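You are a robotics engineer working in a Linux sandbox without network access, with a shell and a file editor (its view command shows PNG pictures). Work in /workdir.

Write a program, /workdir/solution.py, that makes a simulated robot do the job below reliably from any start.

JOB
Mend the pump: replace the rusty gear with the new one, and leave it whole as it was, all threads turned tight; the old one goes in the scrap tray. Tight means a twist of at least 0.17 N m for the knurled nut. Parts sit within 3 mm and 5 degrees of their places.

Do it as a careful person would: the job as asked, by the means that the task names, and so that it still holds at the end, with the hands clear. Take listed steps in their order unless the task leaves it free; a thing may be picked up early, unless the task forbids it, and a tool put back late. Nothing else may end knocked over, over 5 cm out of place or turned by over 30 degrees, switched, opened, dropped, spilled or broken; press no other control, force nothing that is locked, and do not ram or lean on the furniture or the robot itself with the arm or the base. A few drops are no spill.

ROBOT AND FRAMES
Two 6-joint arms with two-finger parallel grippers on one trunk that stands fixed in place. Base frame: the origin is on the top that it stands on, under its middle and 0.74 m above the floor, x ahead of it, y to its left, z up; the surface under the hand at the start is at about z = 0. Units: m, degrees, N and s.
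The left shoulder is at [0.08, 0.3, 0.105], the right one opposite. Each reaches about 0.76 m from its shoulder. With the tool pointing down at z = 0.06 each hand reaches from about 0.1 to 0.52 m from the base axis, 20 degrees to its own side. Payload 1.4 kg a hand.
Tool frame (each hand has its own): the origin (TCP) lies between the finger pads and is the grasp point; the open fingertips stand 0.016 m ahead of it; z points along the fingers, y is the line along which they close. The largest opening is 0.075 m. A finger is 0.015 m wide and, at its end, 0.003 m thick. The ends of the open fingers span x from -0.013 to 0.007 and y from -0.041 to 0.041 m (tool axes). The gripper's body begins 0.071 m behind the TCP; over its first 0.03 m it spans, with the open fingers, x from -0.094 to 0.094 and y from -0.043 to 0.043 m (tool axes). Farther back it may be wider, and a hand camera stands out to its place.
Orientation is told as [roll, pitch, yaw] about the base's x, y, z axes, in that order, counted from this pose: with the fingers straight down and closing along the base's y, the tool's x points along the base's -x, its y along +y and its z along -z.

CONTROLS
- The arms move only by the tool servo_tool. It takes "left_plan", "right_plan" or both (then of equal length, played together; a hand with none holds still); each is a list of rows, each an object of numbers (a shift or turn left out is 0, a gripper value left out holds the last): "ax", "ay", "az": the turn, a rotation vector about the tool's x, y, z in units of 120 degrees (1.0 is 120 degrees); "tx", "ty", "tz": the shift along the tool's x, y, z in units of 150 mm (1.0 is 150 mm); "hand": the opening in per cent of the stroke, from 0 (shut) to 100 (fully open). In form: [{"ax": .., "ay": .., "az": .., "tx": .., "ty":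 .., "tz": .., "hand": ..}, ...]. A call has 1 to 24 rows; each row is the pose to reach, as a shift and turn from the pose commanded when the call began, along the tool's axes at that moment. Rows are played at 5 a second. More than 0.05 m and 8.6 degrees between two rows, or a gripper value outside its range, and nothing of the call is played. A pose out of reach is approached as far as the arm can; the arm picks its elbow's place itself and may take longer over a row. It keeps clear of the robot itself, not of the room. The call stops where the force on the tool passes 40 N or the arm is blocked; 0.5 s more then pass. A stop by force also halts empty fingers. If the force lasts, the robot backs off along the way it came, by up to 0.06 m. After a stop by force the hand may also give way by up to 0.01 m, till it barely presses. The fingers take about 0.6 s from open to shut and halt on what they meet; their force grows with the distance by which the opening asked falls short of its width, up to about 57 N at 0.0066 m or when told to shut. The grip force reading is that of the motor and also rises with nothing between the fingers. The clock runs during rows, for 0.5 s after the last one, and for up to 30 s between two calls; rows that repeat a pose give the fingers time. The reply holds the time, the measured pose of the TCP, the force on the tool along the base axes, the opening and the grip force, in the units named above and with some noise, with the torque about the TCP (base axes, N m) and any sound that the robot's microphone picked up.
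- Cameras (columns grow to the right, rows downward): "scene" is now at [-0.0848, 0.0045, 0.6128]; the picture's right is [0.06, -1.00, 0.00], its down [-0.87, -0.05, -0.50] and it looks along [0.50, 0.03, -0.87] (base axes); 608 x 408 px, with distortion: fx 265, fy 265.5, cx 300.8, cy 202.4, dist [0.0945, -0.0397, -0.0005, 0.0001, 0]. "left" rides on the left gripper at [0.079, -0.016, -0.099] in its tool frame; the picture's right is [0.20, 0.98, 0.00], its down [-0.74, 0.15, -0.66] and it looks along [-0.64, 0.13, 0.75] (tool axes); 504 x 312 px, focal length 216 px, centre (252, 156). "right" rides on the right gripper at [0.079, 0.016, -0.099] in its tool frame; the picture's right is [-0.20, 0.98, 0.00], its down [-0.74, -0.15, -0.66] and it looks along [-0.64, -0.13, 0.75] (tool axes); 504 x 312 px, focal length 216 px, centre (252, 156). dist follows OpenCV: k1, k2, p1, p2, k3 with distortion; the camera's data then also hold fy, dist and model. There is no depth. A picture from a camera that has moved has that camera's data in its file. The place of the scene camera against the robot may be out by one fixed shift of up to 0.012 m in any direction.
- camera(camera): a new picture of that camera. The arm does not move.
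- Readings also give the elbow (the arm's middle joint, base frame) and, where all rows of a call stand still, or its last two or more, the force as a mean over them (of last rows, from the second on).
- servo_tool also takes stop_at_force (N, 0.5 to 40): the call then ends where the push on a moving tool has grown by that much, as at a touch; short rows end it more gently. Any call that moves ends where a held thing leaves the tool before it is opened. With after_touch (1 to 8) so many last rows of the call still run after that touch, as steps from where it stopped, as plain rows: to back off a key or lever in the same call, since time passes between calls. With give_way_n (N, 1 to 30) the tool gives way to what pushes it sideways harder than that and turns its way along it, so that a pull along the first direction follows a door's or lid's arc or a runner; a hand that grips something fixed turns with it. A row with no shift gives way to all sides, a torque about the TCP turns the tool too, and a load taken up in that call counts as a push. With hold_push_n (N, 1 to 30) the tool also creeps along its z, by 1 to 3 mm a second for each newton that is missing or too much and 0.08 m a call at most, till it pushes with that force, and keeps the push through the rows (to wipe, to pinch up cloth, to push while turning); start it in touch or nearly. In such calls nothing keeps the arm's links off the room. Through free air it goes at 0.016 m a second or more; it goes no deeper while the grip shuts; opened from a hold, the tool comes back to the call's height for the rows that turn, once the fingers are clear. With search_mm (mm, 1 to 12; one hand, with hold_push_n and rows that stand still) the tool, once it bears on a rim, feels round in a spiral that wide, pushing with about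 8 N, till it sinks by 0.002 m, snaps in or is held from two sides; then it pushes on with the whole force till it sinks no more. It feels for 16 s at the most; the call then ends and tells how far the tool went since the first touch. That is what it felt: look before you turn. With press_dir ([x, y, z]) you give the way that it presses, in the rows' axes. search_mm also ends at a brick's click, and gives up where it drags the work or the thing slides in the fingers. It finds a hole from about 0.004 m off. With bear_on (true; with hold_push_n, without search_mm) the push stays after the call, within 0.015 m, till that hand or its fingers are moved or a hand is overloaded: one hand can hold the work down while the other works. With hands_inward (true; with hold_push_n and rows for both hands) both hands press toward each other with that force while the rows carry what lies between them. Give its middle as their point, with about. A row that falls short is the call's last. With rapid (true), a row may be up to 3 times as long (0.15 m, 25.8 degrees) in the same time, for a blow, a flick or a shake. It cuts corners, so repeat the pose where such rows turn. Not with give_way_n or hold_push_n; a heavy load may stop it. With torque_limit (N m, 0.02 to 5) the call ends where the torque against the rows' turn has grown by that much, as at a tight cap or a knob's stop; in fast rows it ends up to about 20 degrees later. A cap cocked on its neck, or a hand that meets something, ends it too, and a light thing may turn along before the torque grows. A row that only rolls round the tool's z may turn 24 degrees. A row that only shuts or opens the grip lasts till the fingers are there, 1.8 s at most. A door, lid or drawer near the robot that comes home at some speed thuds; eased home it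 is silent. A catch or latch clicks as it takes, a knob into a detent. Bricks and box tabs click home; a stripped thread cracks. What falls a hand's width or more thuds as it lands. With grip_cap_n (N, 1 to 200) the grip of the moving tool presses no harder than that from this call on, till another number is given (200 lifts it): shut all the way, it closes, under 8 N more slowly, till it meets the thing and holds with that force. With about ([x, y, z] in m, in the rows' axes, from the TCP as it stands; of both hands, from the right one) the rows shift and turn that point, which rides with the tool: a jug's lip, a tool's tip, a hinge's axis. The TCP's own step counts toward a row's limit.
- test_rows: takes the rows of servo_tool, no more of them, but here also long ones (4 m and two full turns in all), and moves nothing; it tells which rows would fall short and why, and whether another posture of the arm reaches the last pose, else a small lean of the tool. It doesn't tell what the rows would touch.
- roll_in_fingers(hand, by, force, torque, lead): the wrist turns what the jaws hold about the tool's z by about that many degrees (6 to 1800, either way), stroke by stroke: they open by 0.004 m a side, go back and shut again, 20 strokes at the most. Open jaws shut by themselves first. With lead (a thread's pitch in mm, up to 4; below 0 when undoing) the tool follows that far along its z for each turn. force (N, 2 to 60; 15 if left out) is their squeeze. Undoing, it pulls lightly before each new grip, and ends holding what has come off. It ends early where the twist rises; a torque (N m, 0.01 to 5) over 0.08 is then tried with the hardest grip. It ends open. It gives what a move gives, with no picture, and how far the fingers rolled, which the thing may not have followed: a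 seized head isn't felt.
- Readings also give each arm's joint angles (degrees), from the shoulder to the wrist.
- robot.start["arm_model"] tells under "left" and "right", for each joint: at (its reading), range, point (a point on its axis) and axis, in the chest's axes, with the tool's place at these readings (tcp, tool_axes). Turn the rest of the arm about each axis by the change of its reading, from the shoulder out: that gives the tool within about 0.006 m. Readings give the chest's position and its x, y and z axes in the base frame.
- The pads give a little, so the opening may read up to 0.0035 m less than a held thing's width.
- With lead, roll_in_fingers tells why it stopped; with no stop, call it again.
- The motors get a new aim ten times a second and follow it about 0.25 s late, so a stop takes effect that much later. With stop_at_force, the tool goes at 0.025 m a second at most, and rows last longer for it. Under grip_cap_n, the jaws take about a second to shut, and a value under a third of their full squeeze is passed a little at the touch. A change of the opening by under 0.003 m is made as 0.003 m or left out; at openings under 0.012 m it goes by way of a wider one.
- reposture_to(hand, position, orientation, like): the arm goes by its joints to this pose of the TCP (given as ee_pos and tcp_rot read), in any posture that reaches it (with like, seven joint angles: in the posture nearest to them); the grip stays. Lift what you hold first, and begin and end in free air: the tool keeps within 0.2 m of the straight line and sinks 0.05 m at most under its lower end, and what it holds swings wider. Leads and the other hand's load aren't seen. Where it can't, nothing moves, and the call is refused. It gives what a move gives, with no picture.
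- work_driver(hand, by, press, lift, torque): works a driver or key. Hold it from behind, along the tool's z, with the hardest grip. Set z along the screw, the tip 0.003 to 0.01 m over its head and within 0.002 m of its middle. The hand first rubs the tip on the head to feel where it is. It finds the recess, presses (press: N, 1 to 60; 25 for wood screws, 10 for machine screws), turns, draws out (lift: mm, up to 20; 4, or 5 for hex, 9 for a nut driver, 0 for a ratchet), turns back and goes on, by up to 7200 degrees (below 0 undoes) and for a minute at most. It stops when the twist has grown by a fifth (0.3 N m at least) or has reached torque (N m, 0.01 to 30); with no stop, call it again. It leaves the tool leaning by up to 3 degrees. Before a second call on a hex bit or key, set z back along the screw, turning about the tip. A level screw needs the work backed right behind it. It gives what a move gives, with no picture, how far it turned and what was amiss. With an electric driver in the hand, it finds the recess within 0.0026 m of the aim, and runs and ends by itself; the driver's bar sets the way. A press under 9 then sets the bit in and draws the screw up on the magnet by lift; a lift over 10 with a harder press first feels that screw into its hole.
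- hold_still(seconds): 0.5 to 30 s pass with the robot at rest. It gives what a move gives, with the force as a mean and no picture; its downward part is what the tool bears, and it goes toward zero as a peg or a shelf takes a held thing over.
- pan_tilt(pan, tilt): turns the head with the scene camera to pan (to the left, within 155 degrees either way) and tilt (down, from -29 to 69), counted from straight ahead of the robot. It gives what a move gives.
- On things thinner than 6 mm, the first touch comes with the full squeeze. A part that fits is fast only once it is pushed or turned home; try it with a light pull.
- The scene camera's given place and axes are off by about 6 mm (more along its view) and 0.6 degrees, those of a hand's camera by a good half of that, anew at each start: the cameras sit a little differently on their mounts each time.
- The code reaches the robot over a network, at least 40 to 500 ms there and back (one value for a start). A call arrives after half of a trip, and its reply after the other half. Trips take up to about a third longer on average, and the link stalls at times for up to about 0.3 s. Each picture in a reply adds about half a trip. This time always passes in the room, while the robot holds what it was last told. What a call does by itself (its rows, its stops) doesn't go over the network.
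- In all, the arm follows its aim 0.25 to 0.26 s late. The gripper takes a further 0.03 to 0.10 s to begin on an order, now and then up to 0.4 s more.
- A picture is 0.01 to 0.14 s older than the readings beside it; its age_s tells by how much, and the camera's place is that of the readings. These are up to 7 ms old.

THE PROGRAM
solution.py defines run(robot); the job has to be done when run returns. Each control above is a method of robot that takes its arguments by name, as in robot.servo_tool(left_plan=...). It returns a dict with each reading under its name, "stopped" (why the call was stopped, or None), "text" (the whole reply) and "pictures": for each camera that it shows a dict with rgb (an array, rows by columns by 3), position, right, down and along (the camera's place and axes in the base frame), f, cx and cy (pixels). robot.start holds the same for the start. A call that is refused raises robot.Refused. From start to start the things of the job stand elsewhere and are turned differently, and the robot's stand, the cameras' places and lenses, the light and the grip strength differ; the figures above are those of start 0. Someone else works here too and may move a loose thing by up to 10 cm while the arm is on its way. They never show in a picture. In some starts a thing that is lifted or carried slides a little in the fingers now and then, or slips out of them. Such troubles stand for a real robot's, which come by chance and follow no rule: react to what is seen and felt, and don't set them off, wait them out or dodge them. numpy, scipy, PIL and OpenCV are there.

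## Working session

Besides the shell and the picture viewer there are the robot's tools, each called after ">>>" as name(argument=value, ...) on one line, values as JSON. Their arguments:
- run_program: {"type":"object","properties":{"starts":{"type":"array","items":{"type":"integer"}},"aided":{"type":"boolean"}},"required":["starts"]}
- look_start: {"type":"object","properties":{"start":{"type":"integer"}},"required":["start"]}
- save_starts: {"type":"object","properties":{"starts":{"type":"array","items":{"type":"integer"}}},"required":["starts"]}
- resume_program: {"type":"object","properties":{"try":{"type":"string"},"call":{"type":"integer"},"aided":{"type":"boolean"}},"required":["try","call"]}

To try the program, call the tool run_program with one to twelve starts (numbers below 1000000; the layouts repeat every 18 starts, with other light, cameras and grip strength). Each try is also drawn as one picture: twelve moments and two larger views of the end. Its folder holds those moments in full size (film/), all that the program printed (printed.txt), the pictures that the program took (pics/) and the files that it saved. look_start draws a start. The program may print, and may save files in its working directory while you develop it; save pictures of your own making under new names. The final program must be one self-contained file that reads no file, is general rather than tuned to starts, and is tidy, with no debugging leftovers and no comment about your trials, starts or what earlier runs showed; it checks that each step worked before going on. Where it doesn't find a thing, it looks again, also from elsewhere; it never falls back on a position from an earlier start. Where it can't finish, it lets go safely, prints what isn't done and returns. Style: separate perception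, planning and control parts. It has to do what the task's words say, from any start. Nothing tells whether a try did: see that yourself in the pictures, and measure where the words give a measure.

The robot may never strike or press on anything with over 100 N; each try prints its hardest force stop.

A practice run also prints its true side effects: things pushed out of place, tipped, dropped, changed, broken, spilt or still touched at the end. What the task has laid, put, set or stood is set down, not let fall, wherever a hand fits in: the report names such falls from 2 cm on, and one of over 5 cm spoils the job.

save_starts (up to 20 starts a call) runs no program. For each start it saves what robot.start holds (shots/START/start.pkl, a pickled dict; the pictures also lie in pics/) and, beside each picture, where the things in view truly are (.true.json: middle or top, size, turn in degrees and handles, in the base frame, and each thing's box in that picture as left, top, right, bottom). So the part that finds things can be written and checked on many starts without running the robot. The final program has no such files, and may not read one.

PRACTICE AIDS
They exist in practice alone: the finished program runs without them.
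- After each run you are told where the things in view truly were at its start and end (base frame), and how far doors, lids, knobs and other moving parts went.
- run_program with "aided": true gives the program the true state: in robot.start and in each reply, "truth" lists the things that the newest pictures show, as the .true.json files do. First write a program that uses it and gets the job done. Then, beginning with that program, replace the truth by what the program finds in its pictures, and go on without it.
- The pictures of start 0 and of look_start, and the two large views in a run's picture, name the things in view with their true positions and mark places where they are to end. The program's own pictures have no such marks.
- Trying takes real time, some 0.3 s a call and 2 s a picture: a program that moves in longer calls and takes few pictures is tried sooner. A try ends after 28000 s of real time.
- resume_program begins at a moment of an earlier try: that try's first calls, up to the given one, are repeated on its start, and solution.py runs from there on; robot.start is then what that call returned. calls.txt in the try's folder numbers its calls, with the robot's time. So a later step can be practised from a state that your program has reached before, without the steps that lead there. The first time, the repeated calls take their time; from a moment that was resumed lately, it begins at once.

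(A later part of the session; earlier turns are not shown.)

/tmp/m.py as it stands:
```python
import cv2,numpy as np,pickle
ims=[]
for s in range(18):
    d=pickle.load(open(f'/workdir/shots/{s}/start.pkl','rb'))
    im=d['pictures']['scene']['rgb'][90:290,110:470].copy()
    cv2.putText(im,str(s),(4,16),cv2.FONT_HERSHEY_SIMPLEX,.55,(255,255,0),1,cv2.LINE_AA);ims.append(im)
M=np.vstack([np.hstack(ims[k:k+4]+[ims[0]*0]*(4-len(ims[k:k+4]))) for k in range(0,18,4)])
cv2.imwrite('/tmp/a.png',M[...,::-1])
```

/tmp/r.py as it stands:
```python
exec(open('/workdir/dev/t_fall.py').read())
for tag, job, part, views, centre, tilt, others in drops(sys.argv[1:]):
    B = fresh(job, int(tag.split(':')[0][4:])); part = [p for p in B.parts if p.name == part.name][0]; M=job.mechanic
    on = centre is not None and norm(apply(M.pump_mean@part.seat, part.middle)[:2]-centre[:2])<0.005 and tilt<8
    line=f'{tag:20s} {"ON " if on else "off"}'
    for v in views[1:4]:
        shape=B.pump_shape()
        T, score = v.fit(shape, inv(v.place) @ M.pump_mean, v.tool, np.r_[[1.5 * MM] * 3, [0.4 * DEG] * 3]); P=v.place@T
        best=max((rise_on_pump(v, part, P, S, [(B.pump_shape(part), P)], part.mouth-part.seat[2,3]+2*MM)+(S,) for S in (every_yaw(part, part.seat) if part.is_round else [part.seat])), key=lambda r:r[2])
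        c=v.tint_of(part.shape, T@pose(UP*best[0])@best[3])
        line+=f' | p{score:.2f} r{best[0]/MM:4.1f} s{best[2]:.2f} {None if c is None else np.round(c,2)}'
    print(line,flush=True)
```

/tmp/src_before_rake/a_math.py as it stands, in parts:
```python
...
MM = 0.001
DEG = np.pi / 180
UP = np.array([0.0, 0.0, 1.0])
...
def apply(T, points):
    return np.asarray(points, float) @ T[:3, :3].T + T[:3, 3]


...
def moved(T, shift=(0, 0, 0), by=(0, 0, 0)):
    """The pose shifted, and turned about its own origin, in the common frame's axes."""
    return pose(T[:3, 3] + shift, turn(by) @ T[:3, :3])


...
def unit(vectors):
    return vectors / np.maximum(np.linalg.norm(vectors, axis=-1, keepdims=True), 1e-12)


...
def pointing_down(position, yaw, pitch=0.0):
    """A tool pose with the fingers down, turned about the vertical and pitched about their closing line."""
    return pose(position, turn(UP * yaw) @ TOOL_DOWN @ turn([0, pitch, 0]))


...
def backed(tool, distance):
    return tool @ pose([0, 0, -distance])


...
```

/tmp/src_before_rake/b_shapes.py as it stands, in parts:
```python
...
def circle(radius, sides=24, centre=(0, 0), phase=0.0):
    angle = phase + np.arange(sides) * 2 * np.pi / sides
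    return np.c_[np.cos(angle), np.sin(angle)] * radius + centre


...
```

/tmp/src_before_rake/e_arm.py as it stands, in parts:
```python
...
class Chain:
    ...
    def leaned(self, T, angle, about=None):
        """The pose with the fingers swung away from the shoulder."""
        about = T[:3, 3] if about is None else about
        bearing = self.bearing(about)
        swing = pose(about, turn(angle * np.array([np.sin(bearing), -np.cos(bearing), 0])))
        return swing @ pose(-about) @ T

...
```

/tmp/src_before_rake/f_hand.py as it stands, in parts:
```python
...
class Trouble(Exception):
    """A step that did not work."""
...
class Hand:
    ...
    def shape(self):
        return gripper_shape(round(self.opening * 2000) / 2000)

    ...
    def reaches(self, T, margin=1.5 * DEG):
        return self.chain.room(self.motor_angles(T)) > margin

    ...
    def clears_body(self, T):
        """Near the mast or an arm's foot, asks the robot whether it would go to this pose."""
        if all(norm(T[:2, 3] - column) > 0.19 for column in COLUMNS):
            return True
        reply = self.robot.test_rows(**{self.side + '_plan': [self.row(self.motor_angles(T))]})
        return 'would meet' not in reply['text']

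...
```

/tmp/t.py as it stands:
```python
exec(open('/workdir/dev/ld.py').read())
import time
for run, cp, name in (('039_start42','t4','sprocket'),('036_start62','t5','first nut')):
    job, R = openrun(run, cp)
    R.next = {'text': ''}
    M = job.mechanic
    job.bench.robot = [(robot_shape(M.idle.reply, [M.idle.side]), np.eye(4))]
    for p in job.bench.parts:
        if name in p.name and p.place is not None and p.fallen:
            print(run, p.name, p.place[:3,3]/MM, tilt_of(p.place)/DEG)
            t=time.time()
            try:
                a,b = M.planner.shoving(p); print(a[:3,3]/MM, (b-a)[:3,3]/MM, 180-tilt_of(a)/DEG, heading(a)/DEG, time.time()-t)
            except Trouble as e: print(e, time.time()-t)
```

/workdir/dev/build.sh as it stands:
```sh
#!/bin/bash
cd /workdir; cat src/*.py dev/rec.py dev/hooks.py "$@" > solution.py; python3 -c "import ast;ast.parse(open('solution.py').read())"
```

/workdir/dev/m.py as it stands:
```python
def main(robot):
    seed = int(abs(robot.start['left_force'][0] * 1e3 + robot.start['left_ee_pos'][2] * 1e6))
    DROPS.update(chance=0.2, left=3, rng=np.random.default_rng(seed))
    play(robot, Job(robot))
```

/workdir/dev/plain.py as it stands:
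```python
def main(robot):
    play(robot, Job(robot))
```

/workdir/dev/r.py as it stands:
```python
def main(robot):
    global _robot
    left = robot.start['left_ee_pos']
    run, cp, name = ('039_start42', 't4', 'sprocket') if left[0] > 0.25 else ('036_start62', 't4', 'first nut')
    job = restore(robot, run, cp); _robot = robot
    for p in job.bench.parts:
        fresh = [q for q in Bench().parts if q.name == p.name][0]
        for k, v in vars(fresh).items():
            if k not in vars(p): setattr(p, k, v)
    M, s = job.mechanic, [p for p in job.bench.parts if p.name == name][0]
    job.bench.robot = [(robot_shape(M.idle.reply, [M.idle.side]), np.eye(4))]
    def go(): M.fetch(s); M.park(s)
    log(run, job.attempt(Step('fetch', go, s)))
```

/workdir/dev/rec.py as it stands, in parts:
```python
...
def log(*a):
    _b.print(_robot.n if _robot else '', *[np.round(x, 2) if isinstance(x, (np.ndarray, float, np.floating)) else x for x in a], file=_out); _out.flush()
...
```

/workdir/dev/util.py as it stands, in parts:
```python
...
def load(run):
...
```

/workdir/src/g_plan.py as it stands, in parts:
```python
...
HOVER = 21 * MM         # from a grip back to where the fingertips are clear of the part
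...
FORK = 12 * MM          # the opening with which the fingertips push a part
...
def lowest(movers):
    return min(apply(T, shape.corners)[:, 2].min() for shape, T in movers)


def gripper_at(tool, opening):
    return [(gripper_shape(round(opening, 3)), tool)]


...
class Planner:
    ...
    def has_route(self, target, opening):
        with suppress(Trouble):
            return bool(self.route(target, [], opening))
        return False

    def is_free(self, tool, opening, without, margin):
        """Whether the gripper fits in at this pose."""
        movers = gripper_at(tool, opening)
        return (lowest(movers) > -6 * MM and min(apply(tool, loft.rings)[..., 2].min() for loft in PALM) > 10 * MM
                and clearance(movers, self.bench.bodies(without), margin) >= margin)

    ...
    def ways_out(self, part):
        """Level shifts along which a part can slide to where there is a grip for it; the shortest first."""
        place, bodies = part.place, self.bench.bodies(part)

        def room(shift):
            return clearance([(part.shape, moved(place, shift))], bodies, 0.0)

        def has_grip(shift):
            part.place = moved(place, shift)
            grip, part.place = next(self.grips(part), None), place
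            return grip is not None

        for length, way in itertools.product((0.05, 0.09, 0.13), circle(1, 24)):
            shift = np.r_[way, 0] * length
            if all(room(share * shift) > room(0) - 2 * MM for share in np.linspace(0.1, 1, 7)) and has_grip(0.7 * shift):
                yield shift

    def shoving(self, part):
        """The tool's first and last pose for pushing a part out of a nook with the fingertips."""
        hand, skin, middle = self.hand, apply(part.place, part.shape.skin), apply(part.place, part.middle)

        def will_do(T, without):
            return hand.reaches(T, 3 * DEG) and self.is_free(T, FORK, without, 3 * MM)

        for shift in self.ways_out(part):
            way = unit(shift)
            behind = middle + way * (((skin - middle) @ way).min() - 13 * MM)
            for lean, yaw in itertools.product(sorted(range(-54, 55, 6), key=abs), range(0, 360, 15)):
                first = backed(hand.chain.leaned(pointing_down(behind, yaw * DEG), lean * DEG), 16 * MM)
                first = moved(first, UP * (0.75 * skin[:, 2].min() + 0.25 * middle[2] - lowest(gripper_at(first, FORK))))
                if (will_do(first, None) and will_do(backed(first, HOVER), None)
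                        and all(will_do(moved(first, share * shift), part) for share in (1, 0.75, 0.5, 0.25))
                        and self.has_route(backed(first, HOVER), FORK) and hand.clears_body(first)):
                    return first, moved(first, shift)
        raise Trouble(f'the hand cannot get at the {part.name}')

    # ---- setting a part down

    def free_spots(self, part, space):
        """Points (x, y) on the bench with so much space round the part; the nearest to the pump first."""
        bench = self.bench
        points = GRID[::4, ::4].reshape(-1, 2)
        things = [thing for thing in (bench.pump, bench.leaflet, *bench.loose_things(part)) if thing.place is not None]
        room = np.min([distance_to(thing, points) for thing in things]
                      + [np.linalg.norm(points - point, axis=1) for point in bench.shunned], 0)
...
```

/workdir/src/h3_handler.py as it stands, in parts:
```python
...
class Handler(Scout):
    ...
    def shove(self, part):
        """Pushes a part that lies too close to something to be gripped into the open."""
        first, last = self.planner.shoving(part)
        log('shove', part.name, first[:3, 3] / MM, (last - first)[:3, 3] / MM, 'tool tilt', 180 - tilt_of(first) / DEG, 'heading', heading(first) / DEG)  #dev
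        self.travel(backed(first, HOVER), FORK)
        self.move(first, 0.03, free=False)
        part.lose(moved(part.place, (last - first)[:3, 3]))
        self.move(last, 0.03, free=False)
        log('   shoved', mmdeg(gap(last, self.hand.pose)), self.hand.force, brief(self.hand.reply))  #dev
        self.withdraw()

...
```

```bash
cd /workdir && sed -n 82,86p runs/035_start62/calls.txt; python3 - <<'E'
s=open('/workdir/dev/r.py').read()
s=s.replace("left = robot.start['left_ee_pos']","left = robot.start.get('left_ee_pos')").replace("if left[0] > 0.25 else ('036_start62', 't4', 'first nut')","if left is None else ('035_start62', 't3', 'first nut')")
open('/workdir/dev/r.py','w').write(s)
import pickle
L=[e for e in pickle.load(open(f'/workdir/runs/035_start62/log.pkl','rb')) if e[0]!='note']
print(L[84][0], list(L[84][2])[:6])
E
dev/build.sh dev/r.py
```

```text
82 189.0 s servo_tool
83 189.1 s camera
84 192.4 s test_rows
85 194.6 s servo_tool
86 196.0 s servo_tool
test_rows ['stopped', 'text', 'left hand would fall short', 'truth', 'pictures']
```

```bash
cd /workdir && sed -i "s/if left is None else/if 'left hand would fall short' not in robot.start else/" dev/r.py && dev/build.sh dev/r.py
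```

```text
(no output)
```

>>> resume_program(try="039_start42", call=50, aided=true)

```text
start 42: the program ran to its end; ended at 238 s after 63 calls; force stops 0; side effects: none; picture: runs/041_start42/film.png
truly, at the start (base frame, m): new gear middle [0.287, -0.022, 0.018], turned -128.0 degrees; brass wear plate middle [0.29, 0.15, 0.049], turned -90.0 degrees; pump cover middle [0.29, 0.15, 0.062], turned -90.0 degrees; knurled nut middle [0.29, 0.2, 0.073], turned -90.0 degrees; knurled nut middle [0.29, 0.1, 0.073], turned -90.0 degrees; drive sprocket middle [0.29, 0.165, 0.079], turned -90.0 degrees; scrap tray top [0.31, -0.16, 0.004], turned -90.0 degrees; ribbed rest middle [0.32, 0.385, 0.009], turned -90.0 degrees; leaflet middle [0.519, 0.154, 0.133], turned -90.0 degrees; scrap tray middle [0.31, -0.16, 0.015], turned -90.0 degrees
truly, at the end (base frame, m): new gear middle [0.287, -0.022, 0.018], turned -128.0 degrees; brass wear plate middle [0.29, 0.15, 0.049], turned -90.0 degrees; pump cover middle [0.29, 0.15, 0.062], turned -90.0 degrees; drive sprocket middle [0.181, 0.131, 0.006], turned -135.0 degrees; scrap tray top [0.31, -0.16, 0.004], turned -90.0 degrees; ribbed rest middle [0.32, 0.385, 0.009], turned -90.0 degrees; scrap tray middle [0.31, -0.16, 0.015], turned -90.0 degrees; leaflet middle [0.523, 0.154, 0.133], turned -90.0 degrees
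```

>>> resume_program(try="035_start62", call=84, aided=true)

```text
start 62: the program ran to its end; ended at 877 s after 2588 calls; force stops 0; side effects: none; picture: runs/042_start62/film.png
truly, at the start (base frame, m): new gear middle [0.279, 0.276, 0.018], turned -150.0 degrees; brass wear plate middle [0.34, 0.15, 0.049], turned -90.0 degrees; pump cover middle [0.34, 0.15, 0.062], turned -90.0 degrees; knurled nut middle [0.34, 0.2, 0.073], turned -90.0 degrees; knurled nut middle [0.34, 0.1, 0.073], turned -90.0 degrees; drive sprocket middle [0.34, 0.165, 0.079], turned -90.0 degrees; scrap tray top [0.36, -0.16, 0.004], turned -90.0 degrees; ribbed rest middle [0.37, 0.385, 0.009], turned -90.0 degrees; scrap tray middle [0.36, -0.16, 0.015], turned -90.0 degrees; leaflet middle [0.599, 0.185, 0.133], turned -93.0 degrees
truly, at the end (base frame, m): new gear middle [0.279, 0.276, 0.018], turned -150.0 degrees; brass wear plate middle [0.34, 0.15, 0.049], turned -90.0 degrees; pump cover middle [0.34, 0.15, 0.062], turned -90.0 degrees; knurled nut middle [0.119, 0.265, 0.012], turned -48.0 degrees; knurled nut middle [0.34, 0.1, 0.073], turned -90.0 degrees; drive sprocket middle [0.229, 0.156, 0.006], turned -90.0 degrees; scrap tray top [0.36, -0.16, 0.004], turned -90.0 degrees; ribbed rest middle [0.37, 0.385, 0.009], turned -90.0 degrees; scrap tray middle [0.36, -0.16, 0.015], turned -90.0 degrees
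Trying to fetch: the hand cannot get at the first nut.
Trying to fetch: the hand cannot get at the first nut.
Trying to fetch: the hand cannot get at the first nut.
Trying to fetch: the hand cannot get at the first nut.
```

```bash
cd /workdir && for r in 041_start42 042_start62; do cut -c1-230 runs/$r/log.txt | grep -v 'hunt view\|travelled\|in hand\|held at' | head -40; done
```

```text
50 shove sprocket [398.68 126.29  17.92] [ 0. 50.  0.] tool tilt 12.0 heading 90.0
53    shoved [ 0.05 -1.49  1.46 -0.57 -0.47 -0.3 ] [ 3.5 -1.8  0. ] 
59    lead 0 1.3 [404.9  198.69   4.38] 2.65
63    CLOSE sprocket 1.26 [404.69 198.84   4.47] 1.17 -4.48
63 shove sprocket [401.69 170.45  18.47] [ 0. 50.  0.] tool tilt 12.0 heading -90.0
66    shoved [ 1.63 -3.54  0.06 -0.72  0.02 -0.18] [ 3.  -2.3  0. ] 
71    lead 0 1.4 [404.6  240.81   5.38] 1.26
75    CLOSE sprocket 1.53 [404.87 240.82   4.83] 1.52 -1.92
75 grip sprocket pinch 0 lean 33.0 tool tilt 33.0 heading -16.92 o 49.5
77    spot sprocket fallen 0.44 [404.81 240.96   0.65  -1.84   0.4 ] [-0.19  0.09  0.92 -0.13 -0.37  0.08] T:(409,241,0 y88 t0)
79    spot sprocket fallen 0.46 [403.99 241.18   0.46  -1.96   0.38] [-0.82  0.22 -0.19  0.35  0.13 -0.12] T:(409,241,0 y88 t0)
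79    settled [ 0.74 -0.41 -2.3   0.03  0.07 -0.15] 0
80 at grip [ 1.36  0.24  0.24 -0.17 -0.03  0.11]
81 closed on sprocket 33.8 56.4
84 parking sprocket [152.  -6.   0.] tilt 0.0 lean 33.55
90 lowered [ 1.17 -1.12  3.05 -0.02 -0.01  0.21] [ 1.9 -0.6  6.5] -3.5
94    spot sprocket  0.52 [ 154.73   -5.42    4.14 -148.01    0.05] [ 1.94  1.18  0.98 -0.    0.05  0.12] T:(159,-3,0 y-58 t0)
95 grip sprocket pinch 0 lean 0.0 tool tilt 0.0 heading -73.01 o 49.5
97    spot sprocket  0.51 [ 153.59   -7.8     3.77 -147.44    0.04] [-1.14 -2.38 -0.37 -0.02  0.03  0.56] T:(159,-3,0 y-58 t0)
99    spot sprocket  0.49 [ 152.88   -7.58    3.78 -146.84    0.03] [-0.71  0.22  0.   -0.03  0.    0.6 ] T:(159,-3,0 y-58 t0)
100    settled [-0.76  0.78 -1.36  0.11 -0.01  0.45] 1
101 at grip [ 0.12 -0.08  0.07  0.05 -0.03  0.44]
102 closed on sprocket 33.8 56.3
104 parking sprocket [176. 126.   0.] tilt 0.0 lean 0.89
109 lowered [-0.14  1.32  2.76  0.06 -0.34  0.33] [-1.   1.2  9.1] -3.5
113    spot sprocket  0.54 [175.92 127.02   2.69 135.07   0.04] [-0.14 -0.24 -0.27 -0.03 -0.03 -0.52] T:(181,131,0 y-135 t0)
113 039_start42 True
754 TROUBLE 4 fetch | the hand cannot get at the first nut | go > fetch > pick_up > shove > shoving
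754 CHECKPOINT t4 call 754
762    lead 1 4.14 [127.66 258.05  14.71] 73.28
768    CLOSE first nut 2.66 [122.07 263.06  10.83] 74.88 -33.66
1479 TROUBLE 5 fetch | the hand cannot get at the first nut | go > fetch > pick_up > shove > shoving
1479 CHECKPOINT t5 call 1479
1487    lead 1 3.86 [125.5  260.36  13.12] 74.43
1490 STOP left hand out of reach, approached as far as the arm can: row 15 (row 15: the arm would meet the robot's body; short by 0.007 m and 1.0 degrees)
1495    CLOSE first nut 2.95 [122.09 264.01   9.21] 73.91 -33.47
2081 TROUBLE 6 fetch | the hand cannot get at the first nut | go > fetch > pick_up > shove > shoving
2081 CHECKPOINT t6 call 2081
2089    lead 1 3.96 [124.9  261.02  12.17] 73.37
2092 STOP left hand out of reach, approached as far as the arm can: row 15 (row 15: the arm would meet the robot's body; short by 0.013 m and 1.0 degrees)
2097    CLOSE first nut 3.14 [122.06 264.16   8.99] 73.63 -35.38
2672 TROUBLE 7 fetch | the hand cannot get at the first nut | go > fetch > pick_up > shove > shoving
2672 CHECKPOINT t7 call 2672
2672 035_start62 False
```

```bash
cd /workdir && python3 - <<'E'
s=open('src/g_plan.py').read()
a=s.index('    def shoving(self, part):'); b=s.index('    # ---- setting a part down')
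s=s[:a]+'''    def shoves(self, part, shift):
        """The tool's first and last poses for pushing a part so far with the fingertips; the most upright first."""
        hand, skin, middle = self.hand, apply(part.place, part.shape.skin), apply(part.place, part.middle)
        behind = middle + unit(shift) * (((skin - middle) @ unit(shift)).min() - 13 * MM)

        def will_do(T, without=None):
            return hand.reaches(T, 3 * DEG) and self.is_free(T, FORK, without, 3 * MM)

        for lean, yaw in itertools.product(sorted(range(-54, 55, 6), key=abs), range(0, 360, 15)):
            first = backed(hand.chain.leaned(pointing_down(behind, yaw * DEG), lean * DEG), 16 * MM)
            first = moved(first, UP * (0.75 * skin[:, 2].min() + 0.25 * middle[2] - lowest(gripper_at(first, FORK))))
            if (will_do(first) and will_do(backed(first, HOVER))
                    and all(will_do(moved(first, share * shift), part) for share in (1, 0.75, 0.5, 0.25))):
                yield first, moved(first, shift)

    def best_shove(self, part):
        for shift in itertools.islice(self.ways_out(part), 12):
            for first, last in itertools.islice(self.shoves(part, shift), 0, 60, 6):
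                if self.hand.clears_body(first) and self.has_route(backed(first, HOVER), FORK):
                    return first, last
        raise Trouble(f'the hand cannot get at the {part.name}')

'''+s[b:]
s=s.replace("for length, way in itertools.product((0.05, 0.09, 0.13), circle(1, 24)):","for length, way in itertools.product((0.06, 0.12), circle(1, 24)):").replace("has_grip(0.7 * shift)","has_grip(0.6 * shift)")
open('src/g_plan.py','w').write(s)
s=open('src/h3_handler.py').read()
s=s.replace('self.planner.shoving(part)','self.planner.best_shove(part)')
open('src/h3_handler.py','w').write(s)
E
dev/build.sh dev/plain.py; sed -i 's/planner.shoving/planner.best_shove/' /tmp/t.py; OMP_NUM_THREADS=1 python3 /tmp/t.py; OMP_NUM_THREADS=1 timeout 550 python3 dev/fake.py "range(0,18,2)" 2>&1 | tail -12 | cut -c1-200
```

```text
039_start42 sprocket [401.63860017 154.5275658   -0.97533154] 0.0
[398.6786571  126.28702809  17.91959281] [ 0. 60.  0.] 11.999999999999972 90.0 2.4253733158111572
036_start62 first nut [128.29650745 273.0692595    7.88256953] 76.03441057070526
[106.72251023 236.69826692  19.96901007] [42.42640687 42.42640687  0.        ] 30.0 -135.0 5.86140251159668
0 15r/0.1s [224, 150, 0] 0 [180, 180] [236, 90, 0] 0 [180, 180] [176, 102, 0] 0 [324, 381, 17] 0 [404, 381, 17] 0 tray 12 27r/0.2s | new g p0 z37.5 l0 o27 -24 | wear  p0 z9.8 l0 o72 -90 | cover p0 z18
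2 11r/0.0s [224, 150, 0] 0 [180, 180] [236, 90, 0] 0 [180, 180] [176, 102, 0] 0 [335, 399, 17] 0 [415, 399, 17] 0 tray 12 27r/0.2s | new g p0 z37.5 l0 o27 -45 | wear  p0 z9.8 l0 o72 -90 | cover p0 z18
4 7r/0.0s [176, 126, 0] 0 [180, 180] [188, 66, 0] -45 [180, 180] [152, 30, 0] 0 [284, 389, 17] 179 [364, 388, 17] 179 tray 0 22r/0.2s | new g p0 z37.5 l0 o27 -30 | wear  p0 z9.8 l0 o72 -90 | cover p0 
6 12r/0.0s [176, 126, 0] 0 [180, 180] [188, 66, 0] -45 [180, 180] [152, 30, 0] 0 [295, 388, 17] 0 [375, 388, 17] 0 tray 8 27r/0.2s | new g p0 z37.5 l0 o27 -24 | wear  p0 z9.8 l0 o72 -90 | cover p0 z18
8 7r/0.0s [224, 150, 0] 0 [180, 180] [236, 90, 0] 0 [180, 180] [176, 102, 0] 0 [333, 388, 17] 0 [413, 388, 17] 0 tray 12 27r/0.2s | new g p0 z37.5 l0 o27 -36 | wear  p0 z9.8 l0 o72 -90 | cover p0 z18.
10 14r/0.2s [224, 150, 0] 0 [180, 180] [236, 90, 0] 0 [180, 180] [176, 102, 0] 0 [325, 384, 17] 0 [405, 384, 17] 0 tray 8 27r/0.3s | new g p0 z37.5 l0 o27 -45 | wear  p0 z9.8 l0 o72 -90 | cover p0 z18
12 12r/0.0s [224, 90, 0] 0 [180, 180] [236, -30, 0] 0 [180, 90] [164, 78, 0] -45 [334, 291, 17] 0 [414, 291, 17] 0 tray 8 26r/0.2s | new g p0 z37.5 l0 o27 -24 | wear  p0 z9.8 l0 o72 -90 | cover p0 z18
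14 12r/0.0s [224, 150, 0] 0 [180, 180] [236, 90, 0] 0 [180, 180] [176, 102, 0] 0 [330, 378, 17] -1 [410, 377, 17] -1 tray 12 27r/0.2s | new g p0 z37.5 l0 o27 -24 | wear  p0 z9.8 l0 o72 -90 | cover p0 
16 9r/0.0s [224, 66, 0] 0 [180, 180] [236, 186, 0] 0 [180, 180] [164, 78, 0] 0 [337, 393, 17] 0 [417, 394, 17] 0 tray 8 27r/0.3s | new g p0 z37.5 l0 o27 -45 | wear  p0 z9.8 l0 o72 -90 | cover p0 z18.8
```

```bash
cd /workdir && dev/build.sh dev/m.py; cat dev/summ.py | head -40
```

```text
import sys, glob, re
for f in sorted(glob.glob(f'/workdir/runs/{sys.argv[1]}_start*/log.txt'), key=lambda f: int(re.search(r'start(\d+)', f).group(1))):
    L = open(f).read().split('\n'); out = []; inj = False
    for i, l in enumerate(L):
        w = l.split()
        if 'INJECT' in l: inj = True
        if 'SLIPPED' in l:
            T = next((re.search(r'T:(.+)', x).group(1) for x in L[i:i + 40] if ('hunt view' in x or ' rise ' in x) and re.search(r'T:(.+)', x)), '?')
            out.append(f"\n   {w[0]} {'inj' if inj else 'REAL'} {l[l.index('SLIPPED') + 8:l.index('[') - 5]} z{l[l.index('['):l.index(']')].split()[-1]} -> {T} |"); inj = False
        elif 'CLOSE' in l and ('rusty' not in l or out): out.append(f"{w[0]}:{re.search(r' (-?[0-9.]+) \[', l).group(1)}")
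        elif 'TROUBLE' in l and 'slipped' not in l: out.append(f"\n   {w[0]} TROUBLE {l.split('|')[1].strip()}")
        elif 'parking' in l and float(w[-1]) > 8: out.append(f'park(lean {float(w[-1]):.0f})')
        elif ' grip ' in l and 'pinch' in l and (float(w[w.index('lean') + 1]) > 4 or w[w.index('pinch') + 1] != '0'): out.append(f"grip(p{w[w.index('pinch') + 1]} l{float(w[w.index('lean') + 1]):.0f})")
        elif 'too wide' in l or 'blocked' in l or 'DRAG' in l: out.append(w[0] + ':' + w[1])
        elif 'DONE' in l or 'GIVE UP' in l or 'CRASH' in l: out.append('\n   ' + l)
    s = ' '.join(out); s = re.sub(r'(\n   \d+ TROUBLE ([^\n]*?)) *(?:\n   \d+ TROUBLE \2 *)+', r'\1 (again) ', s)
    print(f.split('/')[-2], s)
```

>>> run_program(starts=[44,45,46,47,48,49,50,51,52,53,18,19], aided=true)

```text
start 44: the program ran to its end; ended at 888 s after 487 calls; force stops 0; side effects: none; picture: runs/043_start44/film.png
truly, at the start (base frame, m): new gear middle [0.279, 0.276, 0.018], turned -150.0 degrees; brass wear plate middle [0.34, 0.15, 0.049], turned -90.0 degrees; pump cover middle [0.34, 0.15, 0.062], turned -90.0 degrees; knurled nut middle [0.34, 0.2, 0.073], turned -90.0 degrees; knurled nut middle [0.34, 0.1, 0.073], turned -90.0 degrees; drive sprocket middle [0.34, 0.165, 0.079], turned -90.0 degrees; scrap tray top [0.36, -0.16, 0.004], turned -90.0 degrees; ribbed rest middle [0.37, 0.385, 0.009], turned -90.0 degrees; scrap tray middle [0.36, -0.16, 0.015], turned -90.0 degrees; leaflet middle [0.599, 0.185, 0.133], turned -93.0 degrees
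truly, at the end (base frame, m): long drive gear middle [0.339, 0.165, 0.056], turned -89.0 degrees; brass wear plate middle [0.34, 0.15, 0.049], turned -90.0 degrees; pump cover middle [0.339, 0.15, 0.062], turned -90.0 degrees; knurled nut middle [0.34, 0.2, 0.073], turned 141.0 degrees; knurled nut middle [0.34, 0.1, 0.073], turned 19.0 degrees; drive sprocket middle [0.339, 0.165, 0.079], turned -90.0 degrees; rusty gear middle [0.333, -0.143, 0.022], turned -3.0 degrees; scrap tray top [0.36, -0.16, 0.004], turned -90.0 degrees; ribbed rest middle [0.37, 0.385, 0.009], turned -90.0 degrees; leaflet middle [0.599, 0.185, 0.133], turned -93.0 degrees; scrap tray middle [0.36, -0.16, 0.015], turned -90.0 degrees
Trying to take off the second nut: the second nut slipped from the fingers.
Trying to take off the cover: the cover slipped from the fingers.
Trying to take off the wear plate: the wear plate slipped from the fingers.
Trying to put in the new gear: the new gear slipped from the fingers.
DONE

start 45: the program ran to its end; ended at 909 s after 499 calls; force stops 0; side effects: none; picture: runs/043_start45/film.png
truly, at the start (base frame, m): new gear middle [0.286, -0.159, 0.018], turned 51.0 degrees; brass wear plate middle [0.34, 0.05, 0.049], turned -90.0 degrees; pump cover middle [0.34, 0.05, 0.062], turned -90.0 degrees; knurled nut middle [0.34, 0.1, 0.073], turned -90.0 degrees; knurled nut middle [0.34, 0.0, 0.073], turned -90.0 degrees; drive sprocket middle [0.34, 0.065, 0.079], turned -90.0 degrees; scrap tray top [0.36, -0.26, 0.004], turned -90.0 degrees; ribbed rest middle [0.37, 0.285, 0.009], turned -90.0 degrees; scrap tray middle [0.36, -0.26, 0.015], turned -90.0 degrees; leaflet middle [0.623, 0.087, 0.133], turned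 -91.0 degrees
truly, at the end (base frame, m): long drive gear middle [0.34, 0.065, 0.056], turned -90.0 degrees; brass wear plate middle [0.34, 0.05, 0.049], turned -90.0 degrees; pump cover middle [0.34, 0.051, 0.062], turned -90.0 degrees; knurled nut middle [0.34, 0.1, 0.073], turned 28.0 degrees; knurled nut middle [0.34, 0.0, 0.073], turned 163.0 degrees; drive sprocket middle [0.34, 0.065, 0.079], turned -150.0 degrees; rusty gear middle [0.334, -0.248, 0.022], turned -8.0 degrees; scrap tray top [0.36, -0.26, 0.004], turned -90.0 degrees; ribbed rest middle [0.37, 0.285, 0.009], turned -90.0 degrees; scrap tray middle [0.36, -0.26, 0.015], turned -90.0 degrees; leaflet middle [0.623, 0.087, 0.133], turned -91.0 degrees
Trying to take off the sprocket: the sprocket slipped from the fingers.
Trying to put in the new gear: the new gear slipped from the fingers.
Trying to put on the wear plate: the wear plate slipped from the fingers.
DONE

start 46: the program ran to its end; ended at 1133 s after 501 calls; force stops 0; side effects: none; picture: runs/043_start46/film.png
truly, at the start (base frame, m): new gear middle [0.294, 0.01, 0.018], turned 116.0 degrees; brass wear plate middle [0.34, 0.15, 0.049], turned -90.0 degrees; pump cover middle [0.34, 0.15, 0.062], turned -90.0 degrees; knurled nut middle [0.34, 0.2, 0.073], turned -90.0 degrees; knurled nut middle [0.34, 0.1, 0.073], turned -90.0 degrees; drive sprocket middle [0.34, 0.165, 0.079], turned -90.0 degrees; scrap tray top [0.36, -0.16, 0.004], turned -90.0 degrees; ribbed rest middle [0.37, 0.385, 0.009], turned -90.0 degrees; scrap tray middle [0.36, -0.16, 0.015], turned -90.0 degrees; leaflet middle [0.629, 0.093, 0.133], turned -98.0 degrees
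truly, at the end (base frame, m): long drive gear middle [0.34, 0.165, 0.056], turned -90.0 degrees; brass wear plate middle [0.341, 0.15, 0.049], turned -90.0 degrees; pump cover middle [0.34, 0.15, 0.062], turned -90.0 degrees; knurled nut middle [0.34, 0.2, 0.073], turned 127.0 degrees; knurled nut middle [0.34, 0.1, 0.073], turned 29.0 degrees; drive sprocket middle [0.34, 0.165, 0.079], turned -150.0 degrees; rusty gear middle [0.332, -0.143, 0.022], turned -4.0 degrees; scrap tray top [0.36, -0.16, 0.004], turned -90.0 degrees; ribbed rest middle [0.369, 0.39, 0.009], turned -87.0 degrees; leaflet middle [0.629, 0.093, 0.133], turned -98.0 degrees; scrap tray middle [0.36, -0.16, 0.015], turned -90.0 degrees
Trying to take off the cover: the cover slipped from the fingers.
Trying to click on the sprocket: the sprocket slipped from the fingers.
DONE

start 47: the program ran to its end; ended at 875 s after 444 calls; force stops 0; side effects: none; picture: runs/043_start47/film.png
truly, at the start (base frame, m): new gear middle [0.308, -0.04, 0.018], turned -119.0 degrees; brass wear plate middle [0.34, 0.15, 0.049], turned -90.0 degrees; pump cover middle [0.34, 0.15, 0.062], turned -90.0 degrees; knurled nut middle [0.34, 0.2, 0.073], turned -90.0 degrees; knurled nut middle [0.34, 0.1, 0.073], turned -90.0 degrees; drive sprocket middle [0.34, 0.165, 0.079], turned -90.0 degrees; scrap tray top [0.36, -0.16, 0.004], turned -90.0 degrees; ribbed rest middle [0.37, 0.385, 0.009], turned -90.0 degrees; scrap tray middle [0.36, -0.16, 0.015], turned -90.0 degrees; leaflet middle [0.584, 0.05, 0.133], turned -86.0 degrees
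truly, at the end (base frame, m): long drive gear middle [0.34, 0.165, 0.056], turned -90.0 degrees; brass wear plate middle [0.34, 0.15, 0.049], turned -90.0 degrees; pump cover middle [0.341, 0.15, 0.062], turned -90.0 degrees; knurled nut middle [0.34, 0.2, 0.073], turned 141.0 degrees; knurled nut middle [0.34, 0.1, 0.073], turned 175.0 degrees; drive sprocket middle [0.34, 0.165, 0.079], turned -90.0 degrees; rusty gear middle [0.333, -0.145, 0.022], turned -3.0 degrees; scrap tray top [0.36, -0.16, 0.004], turned -90.0 degrees; ribbed rest middle [0.37, 0.385, 0.009], turned -90.0 degrees; leaflet middle [0.584, 0.05, 0.133], turned -86.0 degrees; scrap tray middle [0.36, -0.16, 0.015], turned -90.0 degrees
Trying to click on the sprocket: the sprocket slipped from the fingers.
DONE

start 48: the program ran to its end; ended at 1053 s after 594 calls; force stops 0; side effects: none; picture: runs/043_start48/film.png
truly, at the start (base frame, m): new gear middle [0.208, 0.023, 0.018], turned -103.0 degrees; brass wear plate middle [0.34, 0.05, 0.049], turned -90.0 degrees; pump cover middle [0.34, 0.05, 0.062], turned -90.0 degrees; knurled nut middle [0.34, 0.1, 0.073], turned -90.0 degrees; knurled nut middle [0.34, 0.0, 0.073], turned -90.0 degrees; drive sprocket middle [0.34, 0.065, 0.079], turned -90.0 degrees; scrap tray top [0.376, -0.121, 0.004], turned -178.0 degrees; ribbed rest middle [0.37, 0.285, 0.009], turned -90.0 degrees; scrap tray middle [0.376, -0.121, 0.015], turned -178.0 degrees; leaflet middle [0.583, 0.102, 0.133], turned -88.0 degrees
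truly, at the end (base frame, m): long drive gear middle [0.34, 0.065, 0.056], turned -90.0 degrees; brass wear plate middle [0.34, 0.05, 0.049], turned -89.0 degrees; pump cover middle [0.34, 0.05, 0.062], turned -90.0 degrees; knurled nut middle [0.34, 0.1, 0.073], turned -54.0 degrees; knurled nut middle [0.34, 0.0, 0.073], turned -157.0 degrees; drive sprocket middle [0.34, 0.065, 0.079], turned -90.0 degrees; rusty gear middle [0.36, -0.089, 0.022], turned 3.0 degrees; scrap tray top [0.376, -0.121, 0.004], turned -178.0 degrees; ribbed rest middle [0.37, 0.285, 0.009], turned -90.0 degrees; leaflet middle [0.583, 0.102, 0.133], turned -88.0 degrees; scrap tray middle [0.376, -0.121, 0.015], turned -178.0 degrees
Trying to screw on the first nut: the first nut slipped from the fingers.
Trying to screw on the second nut: the second nut slipped from the fingers.
DONE

start 49: the program ran to its end; ended at 980 s after 513 calls; force stops 0; side effects: none; picture: runs/043_start49/film.png
truly, at the start (base frame, m): new gear middle [0.25, -0.045, 0.018], turned -71.0 degrees; brass wear plate middle [0.34, 0.15, 0.049], turned -90.0 degrees; pump cover middle [0.34, 0.15, 0.062], turned -90.0 degrees; knurled nut middle [0.34, 0.2, 0.073], turned -90.0 degrees; knurled nut middle [0.34, 0.1, 0.073], turned -90.0 degrees; drive sprocket middle [0.34, 0.165, 0.079], turned -90.0 degrees; scrap tray top [0.36, -0.16, 0.004], turned -90.0 degrees; ribbed rest middle [0.37, 0.385, 0.009], turned -90.0 degrees; scrap tray middle [0.36, -0.16, 0.015], turned -90.0 degrees; leaflet middle [0.56, 0.023, 0.133], turned -93.0 degrees
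truly, at the end (base frame, m): long drive gear middle [0.34, 0.165, 0.056], turned -90.0 degrees; brass wear plate middle [0.34, 0.15, 0.049], turned -90.0 degrees; pump cover middle [0.34, 0.15, 0.062], turned -90.0 degrees; knurled nut middle [0.34, 0.2, 0.073], turned -171.0 degrees; knurled nut middle [0.34, 0.1, 0.073], turned -5.0 degrees; drive sprocket middle [0.34, 0.165, 0.079], turned -90.0 degrees; rusty gear middle [0.331, -0.143, 0.022], turned -6.0 degrees; scrap tray top [0.36, -0.16, 0.004], turned -90.0 degrees; ribbed rest middle [0.37, 0.385, 0.009], turned -90.0 degrees; leaflet middle [0.56, 0.023, 0.133], turned -93.0 degrees; scrap tray middle [0.36, -0.16, 0.015], turned -90.0 degrees
Trying to take off the first nut: the first nut slipped from the fingers.
Trying to take off the wear plate: the wear plate slipped from the fingers.
Trying to put in the new gear: the new gear slipped from the fingers.
DONE

start 50: the program ran to its end; ended at 12095 s after 11266 calls; force stops 0; side effects: none; picture: runs/043_start50/film.png
truly, at the start (base frame, m): new gear middle [0.187, 0.044, 0.018], turned 98.0 degrees; brass wear plate middle [0.34, 0.15, 0.049], turned -90.0 degrees; pump cover middle [0.34, 0.15, 0.062], turned -90.0 degrees; knurled nut middle [0.34, 0.2, 0.073], turned -90.0 degrees; knurled nut middle [0.34, 0.1, 0.073], turned -90.0 degrees; drive sprocket middle [0.34, 0.165, 0.079], turned -90.0 degrees; scrap tray top [0.36, -0.16, 0.004], turned -90.0 degrees; ribbed rest middle [0.37, 0.385, 0.009], turned -90.0 degrees; scrap tray middle [0.36, -0.16, 0.015], turned -90.0 degrees; leaflet middle [0.624, 0.267, 0.133], turned -91.0 degrees
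truly, at the end (base frame, m): long drive gear middle [0.34, 0.165, 0.056], turned -90.0 degrees; brass wear plate middle [0.34, 0.15, 0.049], turned -90.0 degrees; pump cover middle [0.34, 0.151, 0.062], turned -90.0 degrees; knurled nut middle [0.241, 0.155, 0.012], turned -31.0 degrees; knurled nut middle [0.34, 0.2, 0.073], turned -31.0 degrees; drive sprocket middle [0.23, 0.188, 0.006], turned -128.0 degrees; rusty gear middle [0.331, -0.144, 0.022], turned -3.0 degrees; scrap tray top [0.36, -0.16, 0.004], turned -90.0 degrees; ribbed rest middle [0.371, 0.385, 0.009], turned -90.0 degrees; leaflet middle [0.624, 0.267, 0.133], turned -91.0 degrees; scrap tray middle [0.36, -0.16, 0.015], turned -90.0 degrees
Trying to screw on the first nut: the first nut slipped from the fingers.
Trying to screw on the first nut: the fingers missed the first nut.
Trying to screw on the first nut: the fingers missed the first nut.
Trying to screw on the first nut: the hand cannot get at the first nut.
Trying to screw on the first nut: the hand cannot get at the first nut.
Trying to screw on the first nut: the hand cannot get at the first nut.
Trying to screw on the first nut: the first nut does not stay put.
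Trying to screw on the first nut: the fingers missed the first nut.
Trying to screw on the second nut: the hand was stopped on its way.
Trying to screw on the second nut: the hand cannot get at the second nut.
Trying to screw on the second nut: the hand was stopped on its way.
Trying to screw on the second nut: the second nut is not to be found.
Trying to screw on the second nut: the hand was stopped on its way.
Trying to screw on the second nut: the hand was stopped on its way.
GIVE UP screw on the second nut

start 51: the program ran to its end; ended at 975 s after 515 calls; force stops 0; side effects: none; picture: runs/043_start51/film.png
truly, at the start (base frame, m): new gear middle [0.245, -0.048, 0.018], turned -146.0 degrees; brass wear plate middle [0.34, 0.1, 0.049], turned -90.0 degrees; pump cover middle [0.34, 0.1, 0.062], turned -90.0 degrees; knurled nut middle [0.34, 0.15, 0.073], turned -90.0 degrees; knurled nut middle [0.34, 0.05, 0.073], turned -90.0 degrees; drive sprocket middle [0.34, 0.115, 0.079], turned -90.0 degrees; scrap tray top [0.36, -0.21, 0.004], turned -90.0 degrees; ribbed rest middle [0.37, 0.335, 0.009], turned -90.0 degrees; scrap tray middle [0.36, -0.21, 0.015], turned -90.0 degrees; leaflet middle [0.625, 0.015, 0.133], turned -97.0 degrees
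truly, at the end (base frame, m): long drive gear middle [0.34, 0.116, 0.056], turned -90.0 degrees; brass wear plate middle [0.34, 0.101, 0.049], turned -90.0 degrees; pump cover middle [0.34, 0.101, 0.062], turned -90.0 degrees; knurled nut middle [0.34, 0.15, 0.073], turned 176.0 degrees; knurled nut middle [0.34, 0.05, 0.073], turned -168.0 degrees; drive sprocket middle [0.34, 0.116, 0.079], turned -90.0 degrees; rusty gear middle [0.334, -0.197, 0.022], turned -7.0 degrees; scrap tray top [0.36, -0.211, 0.004], turned -89.0 degrees; ribbed rest middle [0.37, 0.335, 0.009], turned -90.0 degrees; scrap tray middle [0.36, -0.211, 0.015], turned -89.0 degrees; leaflet middle [0.625, 0.015, 0.133], turned -97.0 degrees
Trying to take off the second nut: the second nut slipped from the fingers.
Trying to take off the cover: the cover slipped from the fingers.
Trying to put in the new gear: the new gear slipped from the fingers.
Trying to screw on the second nut: the second nut slipped from the fingers.
DONE

start 52: the program ran to its end; ended at 802 s after 425 calls; force stops 0; side effects: none; picture: runs/043_start52/film.png
truly, at the start (base frame, m): new gear middle [0.203, 0.134, 0.018], turned 157.0 degrees; brass wear plate middle [0.34, 0.15, 0.049], turned -90.0 degrees; pump cover middle [0.34, 0.15, 0.062], turned -90.0 degrees; knurled nut middle [0.34, 0.2, 0.073], turned -90.0 degrees; knurled nut middle [0.34, 0.1, 0.073], turned -90.0 degrees; drive sprocket middle [0.34, 0.165, 0.079], turned -90.0 degrees; scrap tray top [0.36, -0.16, 0.004], turned -90.0 degrees; ribbed rest middle [0.37, 0.385, 0.009], turned -90.0 degrees; scrap tray middle [0.36, -0.16, 0.015], turned -90.0 degrees; leaflet middle [0.599, 0.116, 0.133],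 turned -90.0 degrees
truly, at the end (base frame, m): long drive gear middle [0.34, 0.165, 0.056], turned -90.0 degrees; brass wear plate middle [0.34, 0.15, 0.049], turned -90.0 degrees; pump cover middle [0.34, 0.15, 0.062], turned -90.0 degrees; knurled nut middle [0.34, 0.2, 0.073], turned 167.0 degrees; knurled nut middle [0.34, 0.1, 0.073], turned 18.0 degrees; drive sprocket middle [0.34, 0.165, 0.079], turned -90.0 degrees; rusty gear middle [0.337, -0.145, 0.022], turned -1.0 degrees; scrap tray top [0.36, -0.16, 0.004], turned -90.0 degrees; ribbed rest middle [0.37, 0.385, 0.009], turned -90.0 degrees; leaflet middle [0.599, 0.116, 0.133], turned -90.0 degrees; scrap tray middle [0.36, -0.16, 0.015], turned -90.0 degrees
DONE

start 53: the program ran to its end; ended at 1219 s after 586 calls; force stops 0; side effects: none; picture: runs/043_start53/film.png
truly, at the start (base frame, m): new gear middle [0.288, -0.058, 0.018], turned -115.0 degrees; brass wear plate middle [0.34, 0.1, 0.049], turned -90.0 degrees; pump cover middle [0.34, 0.1, 0.062], turned -90.0 degrees; knurled nut middle [0.34, 0.15, 0.073], turned -90.0 degrees; knurled nut middle [0.34, 0.05, 0.073], turned -90.0 degrees; drive sprocket middle [0.34, 0.115, 0.079], turned -90.0 degrees; scrap tray top [0.36, -0.21, 0.004], turned -90.0 degrees; ribbed rest middle [0.37, 0.335, 0.009], turned -90.0 degrees; scrap tray middle [0.36, -0.21, 0.015], turned -90.0 degrees; leaflet middle [0.59, -0.012, 0.133], turned -86.0 degrees
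truly, at the end (base frame, m): brass wear plate middle [0.34, 0.1, 0.049], turned -90.0 degrees; pump cover middle [0.34, 0.1, 0.062], turned -90.0 degrees; knurled nut middle [0.28, 0.164, 0.02], turned -30.0 degrees; knurled nut middle [0.236, 0.044, 0.012], turned 4.0 degrees; drive sprocket middle [0.224, 0.102, 0.006], turned -91.0 degrees; rusty gear middle [0.332, -0.198, 0.022], turned -5.0 degrees; scrap tray top [0.36, -0.21, 0.004], turned -90.0 degrees; ribbed rest middle [0.37, 0.335, 0.009], turned -90.0 degrees; scrap tray middle [0.36, -0.21, 0.015], turned -90.0 degrees; leaflet middle [0.59, -0.012, 0.133], turned -86.0 degrees
Trying to take off the first nut: the first nut slipped from the fingers.
Trying to screw on the first nut: the first nut slipped from the fingers.
Trying to screw on the first nut: the first nut does not stay put.
Trying to screw on the first nut: the first nut has moved.
Trying to screw on the first nut: the first nut has moved.
Trying to screw on the first nut: the first nut has moved.
Trying to screw on the first nut: the first nut does not stay put.
Trying to screw on the first nut: the first nut does not stay put.
Trying to screw on the first nut: the first nut has moved.
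GIVE UP screw on the first nut

start 18: the program ran to its end; ended at 1325 s after 649 calls; force stops 0; side effects: none; picture: runs/043_start18/film.png
truly, at the start (base frame, m): new gear middle [0.226, -0.095, 0.018], turned 155.0 degrees; brass wear plate middle [0.34, 0.15, 0.049], turned -90.0 degrees; pump cover middle [0.34, 0.15, 0.062], turned -90.0 degrees; knurled nut middle [0.34, 0.2, 0.073], turned -90.0 degrees; knurled nut middle [0.34, 0.1, 0.073], turned -90.0 degrees; drive sprocket middle [0.34, 0.165, 0.079], turned -90.0 degrees; scrap tray top [0.36, -0.16, 0.004], turned -90.0 degrees; ribbed rest middle [0.37, 0.385, 0.009], turned -90.0 degrees; scrap tray middle [0.36, -0.16, 0.015], turned -90.0 degrees; leaflet middle [0.578, 0.244, 0.133], turned -85.0 degrees
truly, at the end (base frame, m): long drive gear middle [0.341, 0.165, 0.056], turned -92.0 degrees; brass wear plate middle [0.34, 0.15, 0.049], turned -90.0 degrees; pump cover middle [0.341, 0.15, 0.062], turned -90.0 degrees; knurled nut middle [0.34, 0.2, 0.073], turned -86.0 degrees; knurled nut middle [0.34, 0.1, 0.073], turned 149.0 degrees; drive sprocket middle [0.341, 0.165, 0.079], turned 30.0 degrees; rusty gear middle [0.334, -0.151, 0.022], turned 2.0 degrees; scrap tray top [0.366, -0.17, 0.004], turned -85.0 degrees; ribbed rest middle [0.37, 0.385, 0.009], turned -90.0 degrees; leaflet middle [0.578, 0.244, 0.133], turned -85.0 degrees; scrap tray middle [0.366, -0.17, 0.015], turned -85.0 degrees
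Trying to take off the sprocket: the sprocket slipped from the fingers.
Trying to take off the first nut: the first nut slipped from the fingers.
Trying to take off the cover: the cover slipped from the fingers.
Trying to put on the cover: the cover slipped from the fingers.
DONE

start 19: the program ran to its end; ended at 1016 s after 459 calls; force stops 0; side effects: none; picture: runs/043_start19/film.png
truly, at the start (base frame, m): new gear middle [0.427, 0.154, 0.018], turned 35.0 degrees; brass wear plate middle [0.34, 0.15, 0.049], turned -90.0 degrees; pump cover middle [0.34, 0.15, 0.062], turned -90.0 degrees; knurled nut middle [0.34, 0.2, 0.073], turned -90.0 degrees; knurled nut middle [0.34, 0.1, 0.073], turned -90.0 degrees; drive sprocket middle [0.34, 0.165, 0.079], turned -90.0 degrees; scrap tray top [0.244, -0.094, 0.004], turned -7.0 degrees; ribbed rest middle [0.37, 0.385, 0.009], turned -90.0 degrees; leaflet middle [0.628, 0.184, 0.133], turned -96.0 degrees; scrap tray middle [0.244, -0.094, 0.015], turned -7.0 degrees
truly, at the end (base frame, m): long drive gear middle [0.34, 0.165, 0.056], turned -89.0 degrees; brass wear plate middle [0.34, 0.15, 0.049], turned 90.0 degrees; pump cover middle [0.34, 0.151, 0.062], turned -90.0 degrees; knurled nut middle [0.34, 0.2, 0.073], turned 173.0 degrees; knurled nut middle [0.34, 0.1, 0.073], turned 30.0 degrees; drive sprocket middle [0.34, 0.165, 0.079], turned -90.0 degrees; rusty gear middle [0.234, -0.062, 0.022], turned -39.0 degrees; scrap tray top [0.244, -0.094, 0.004], turned -7.0 degrees; ribbed rest middle [0.37, 0.385, 0.009], turned -90.0 degrees; leaflet middle [0.628, 0.184, 0.133], turned -96.0 degrees; scrap tray middle [0.244, -0.094, 0.015], turned -7.0 degrees
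Trying to take off the cover: the cover slipped from the fingers.
Trying to take off the wear plate: the wear plate slipped from the fingers.
Trying to put on the wear plate: the wear plate slipped from the fingers.
DONE
```

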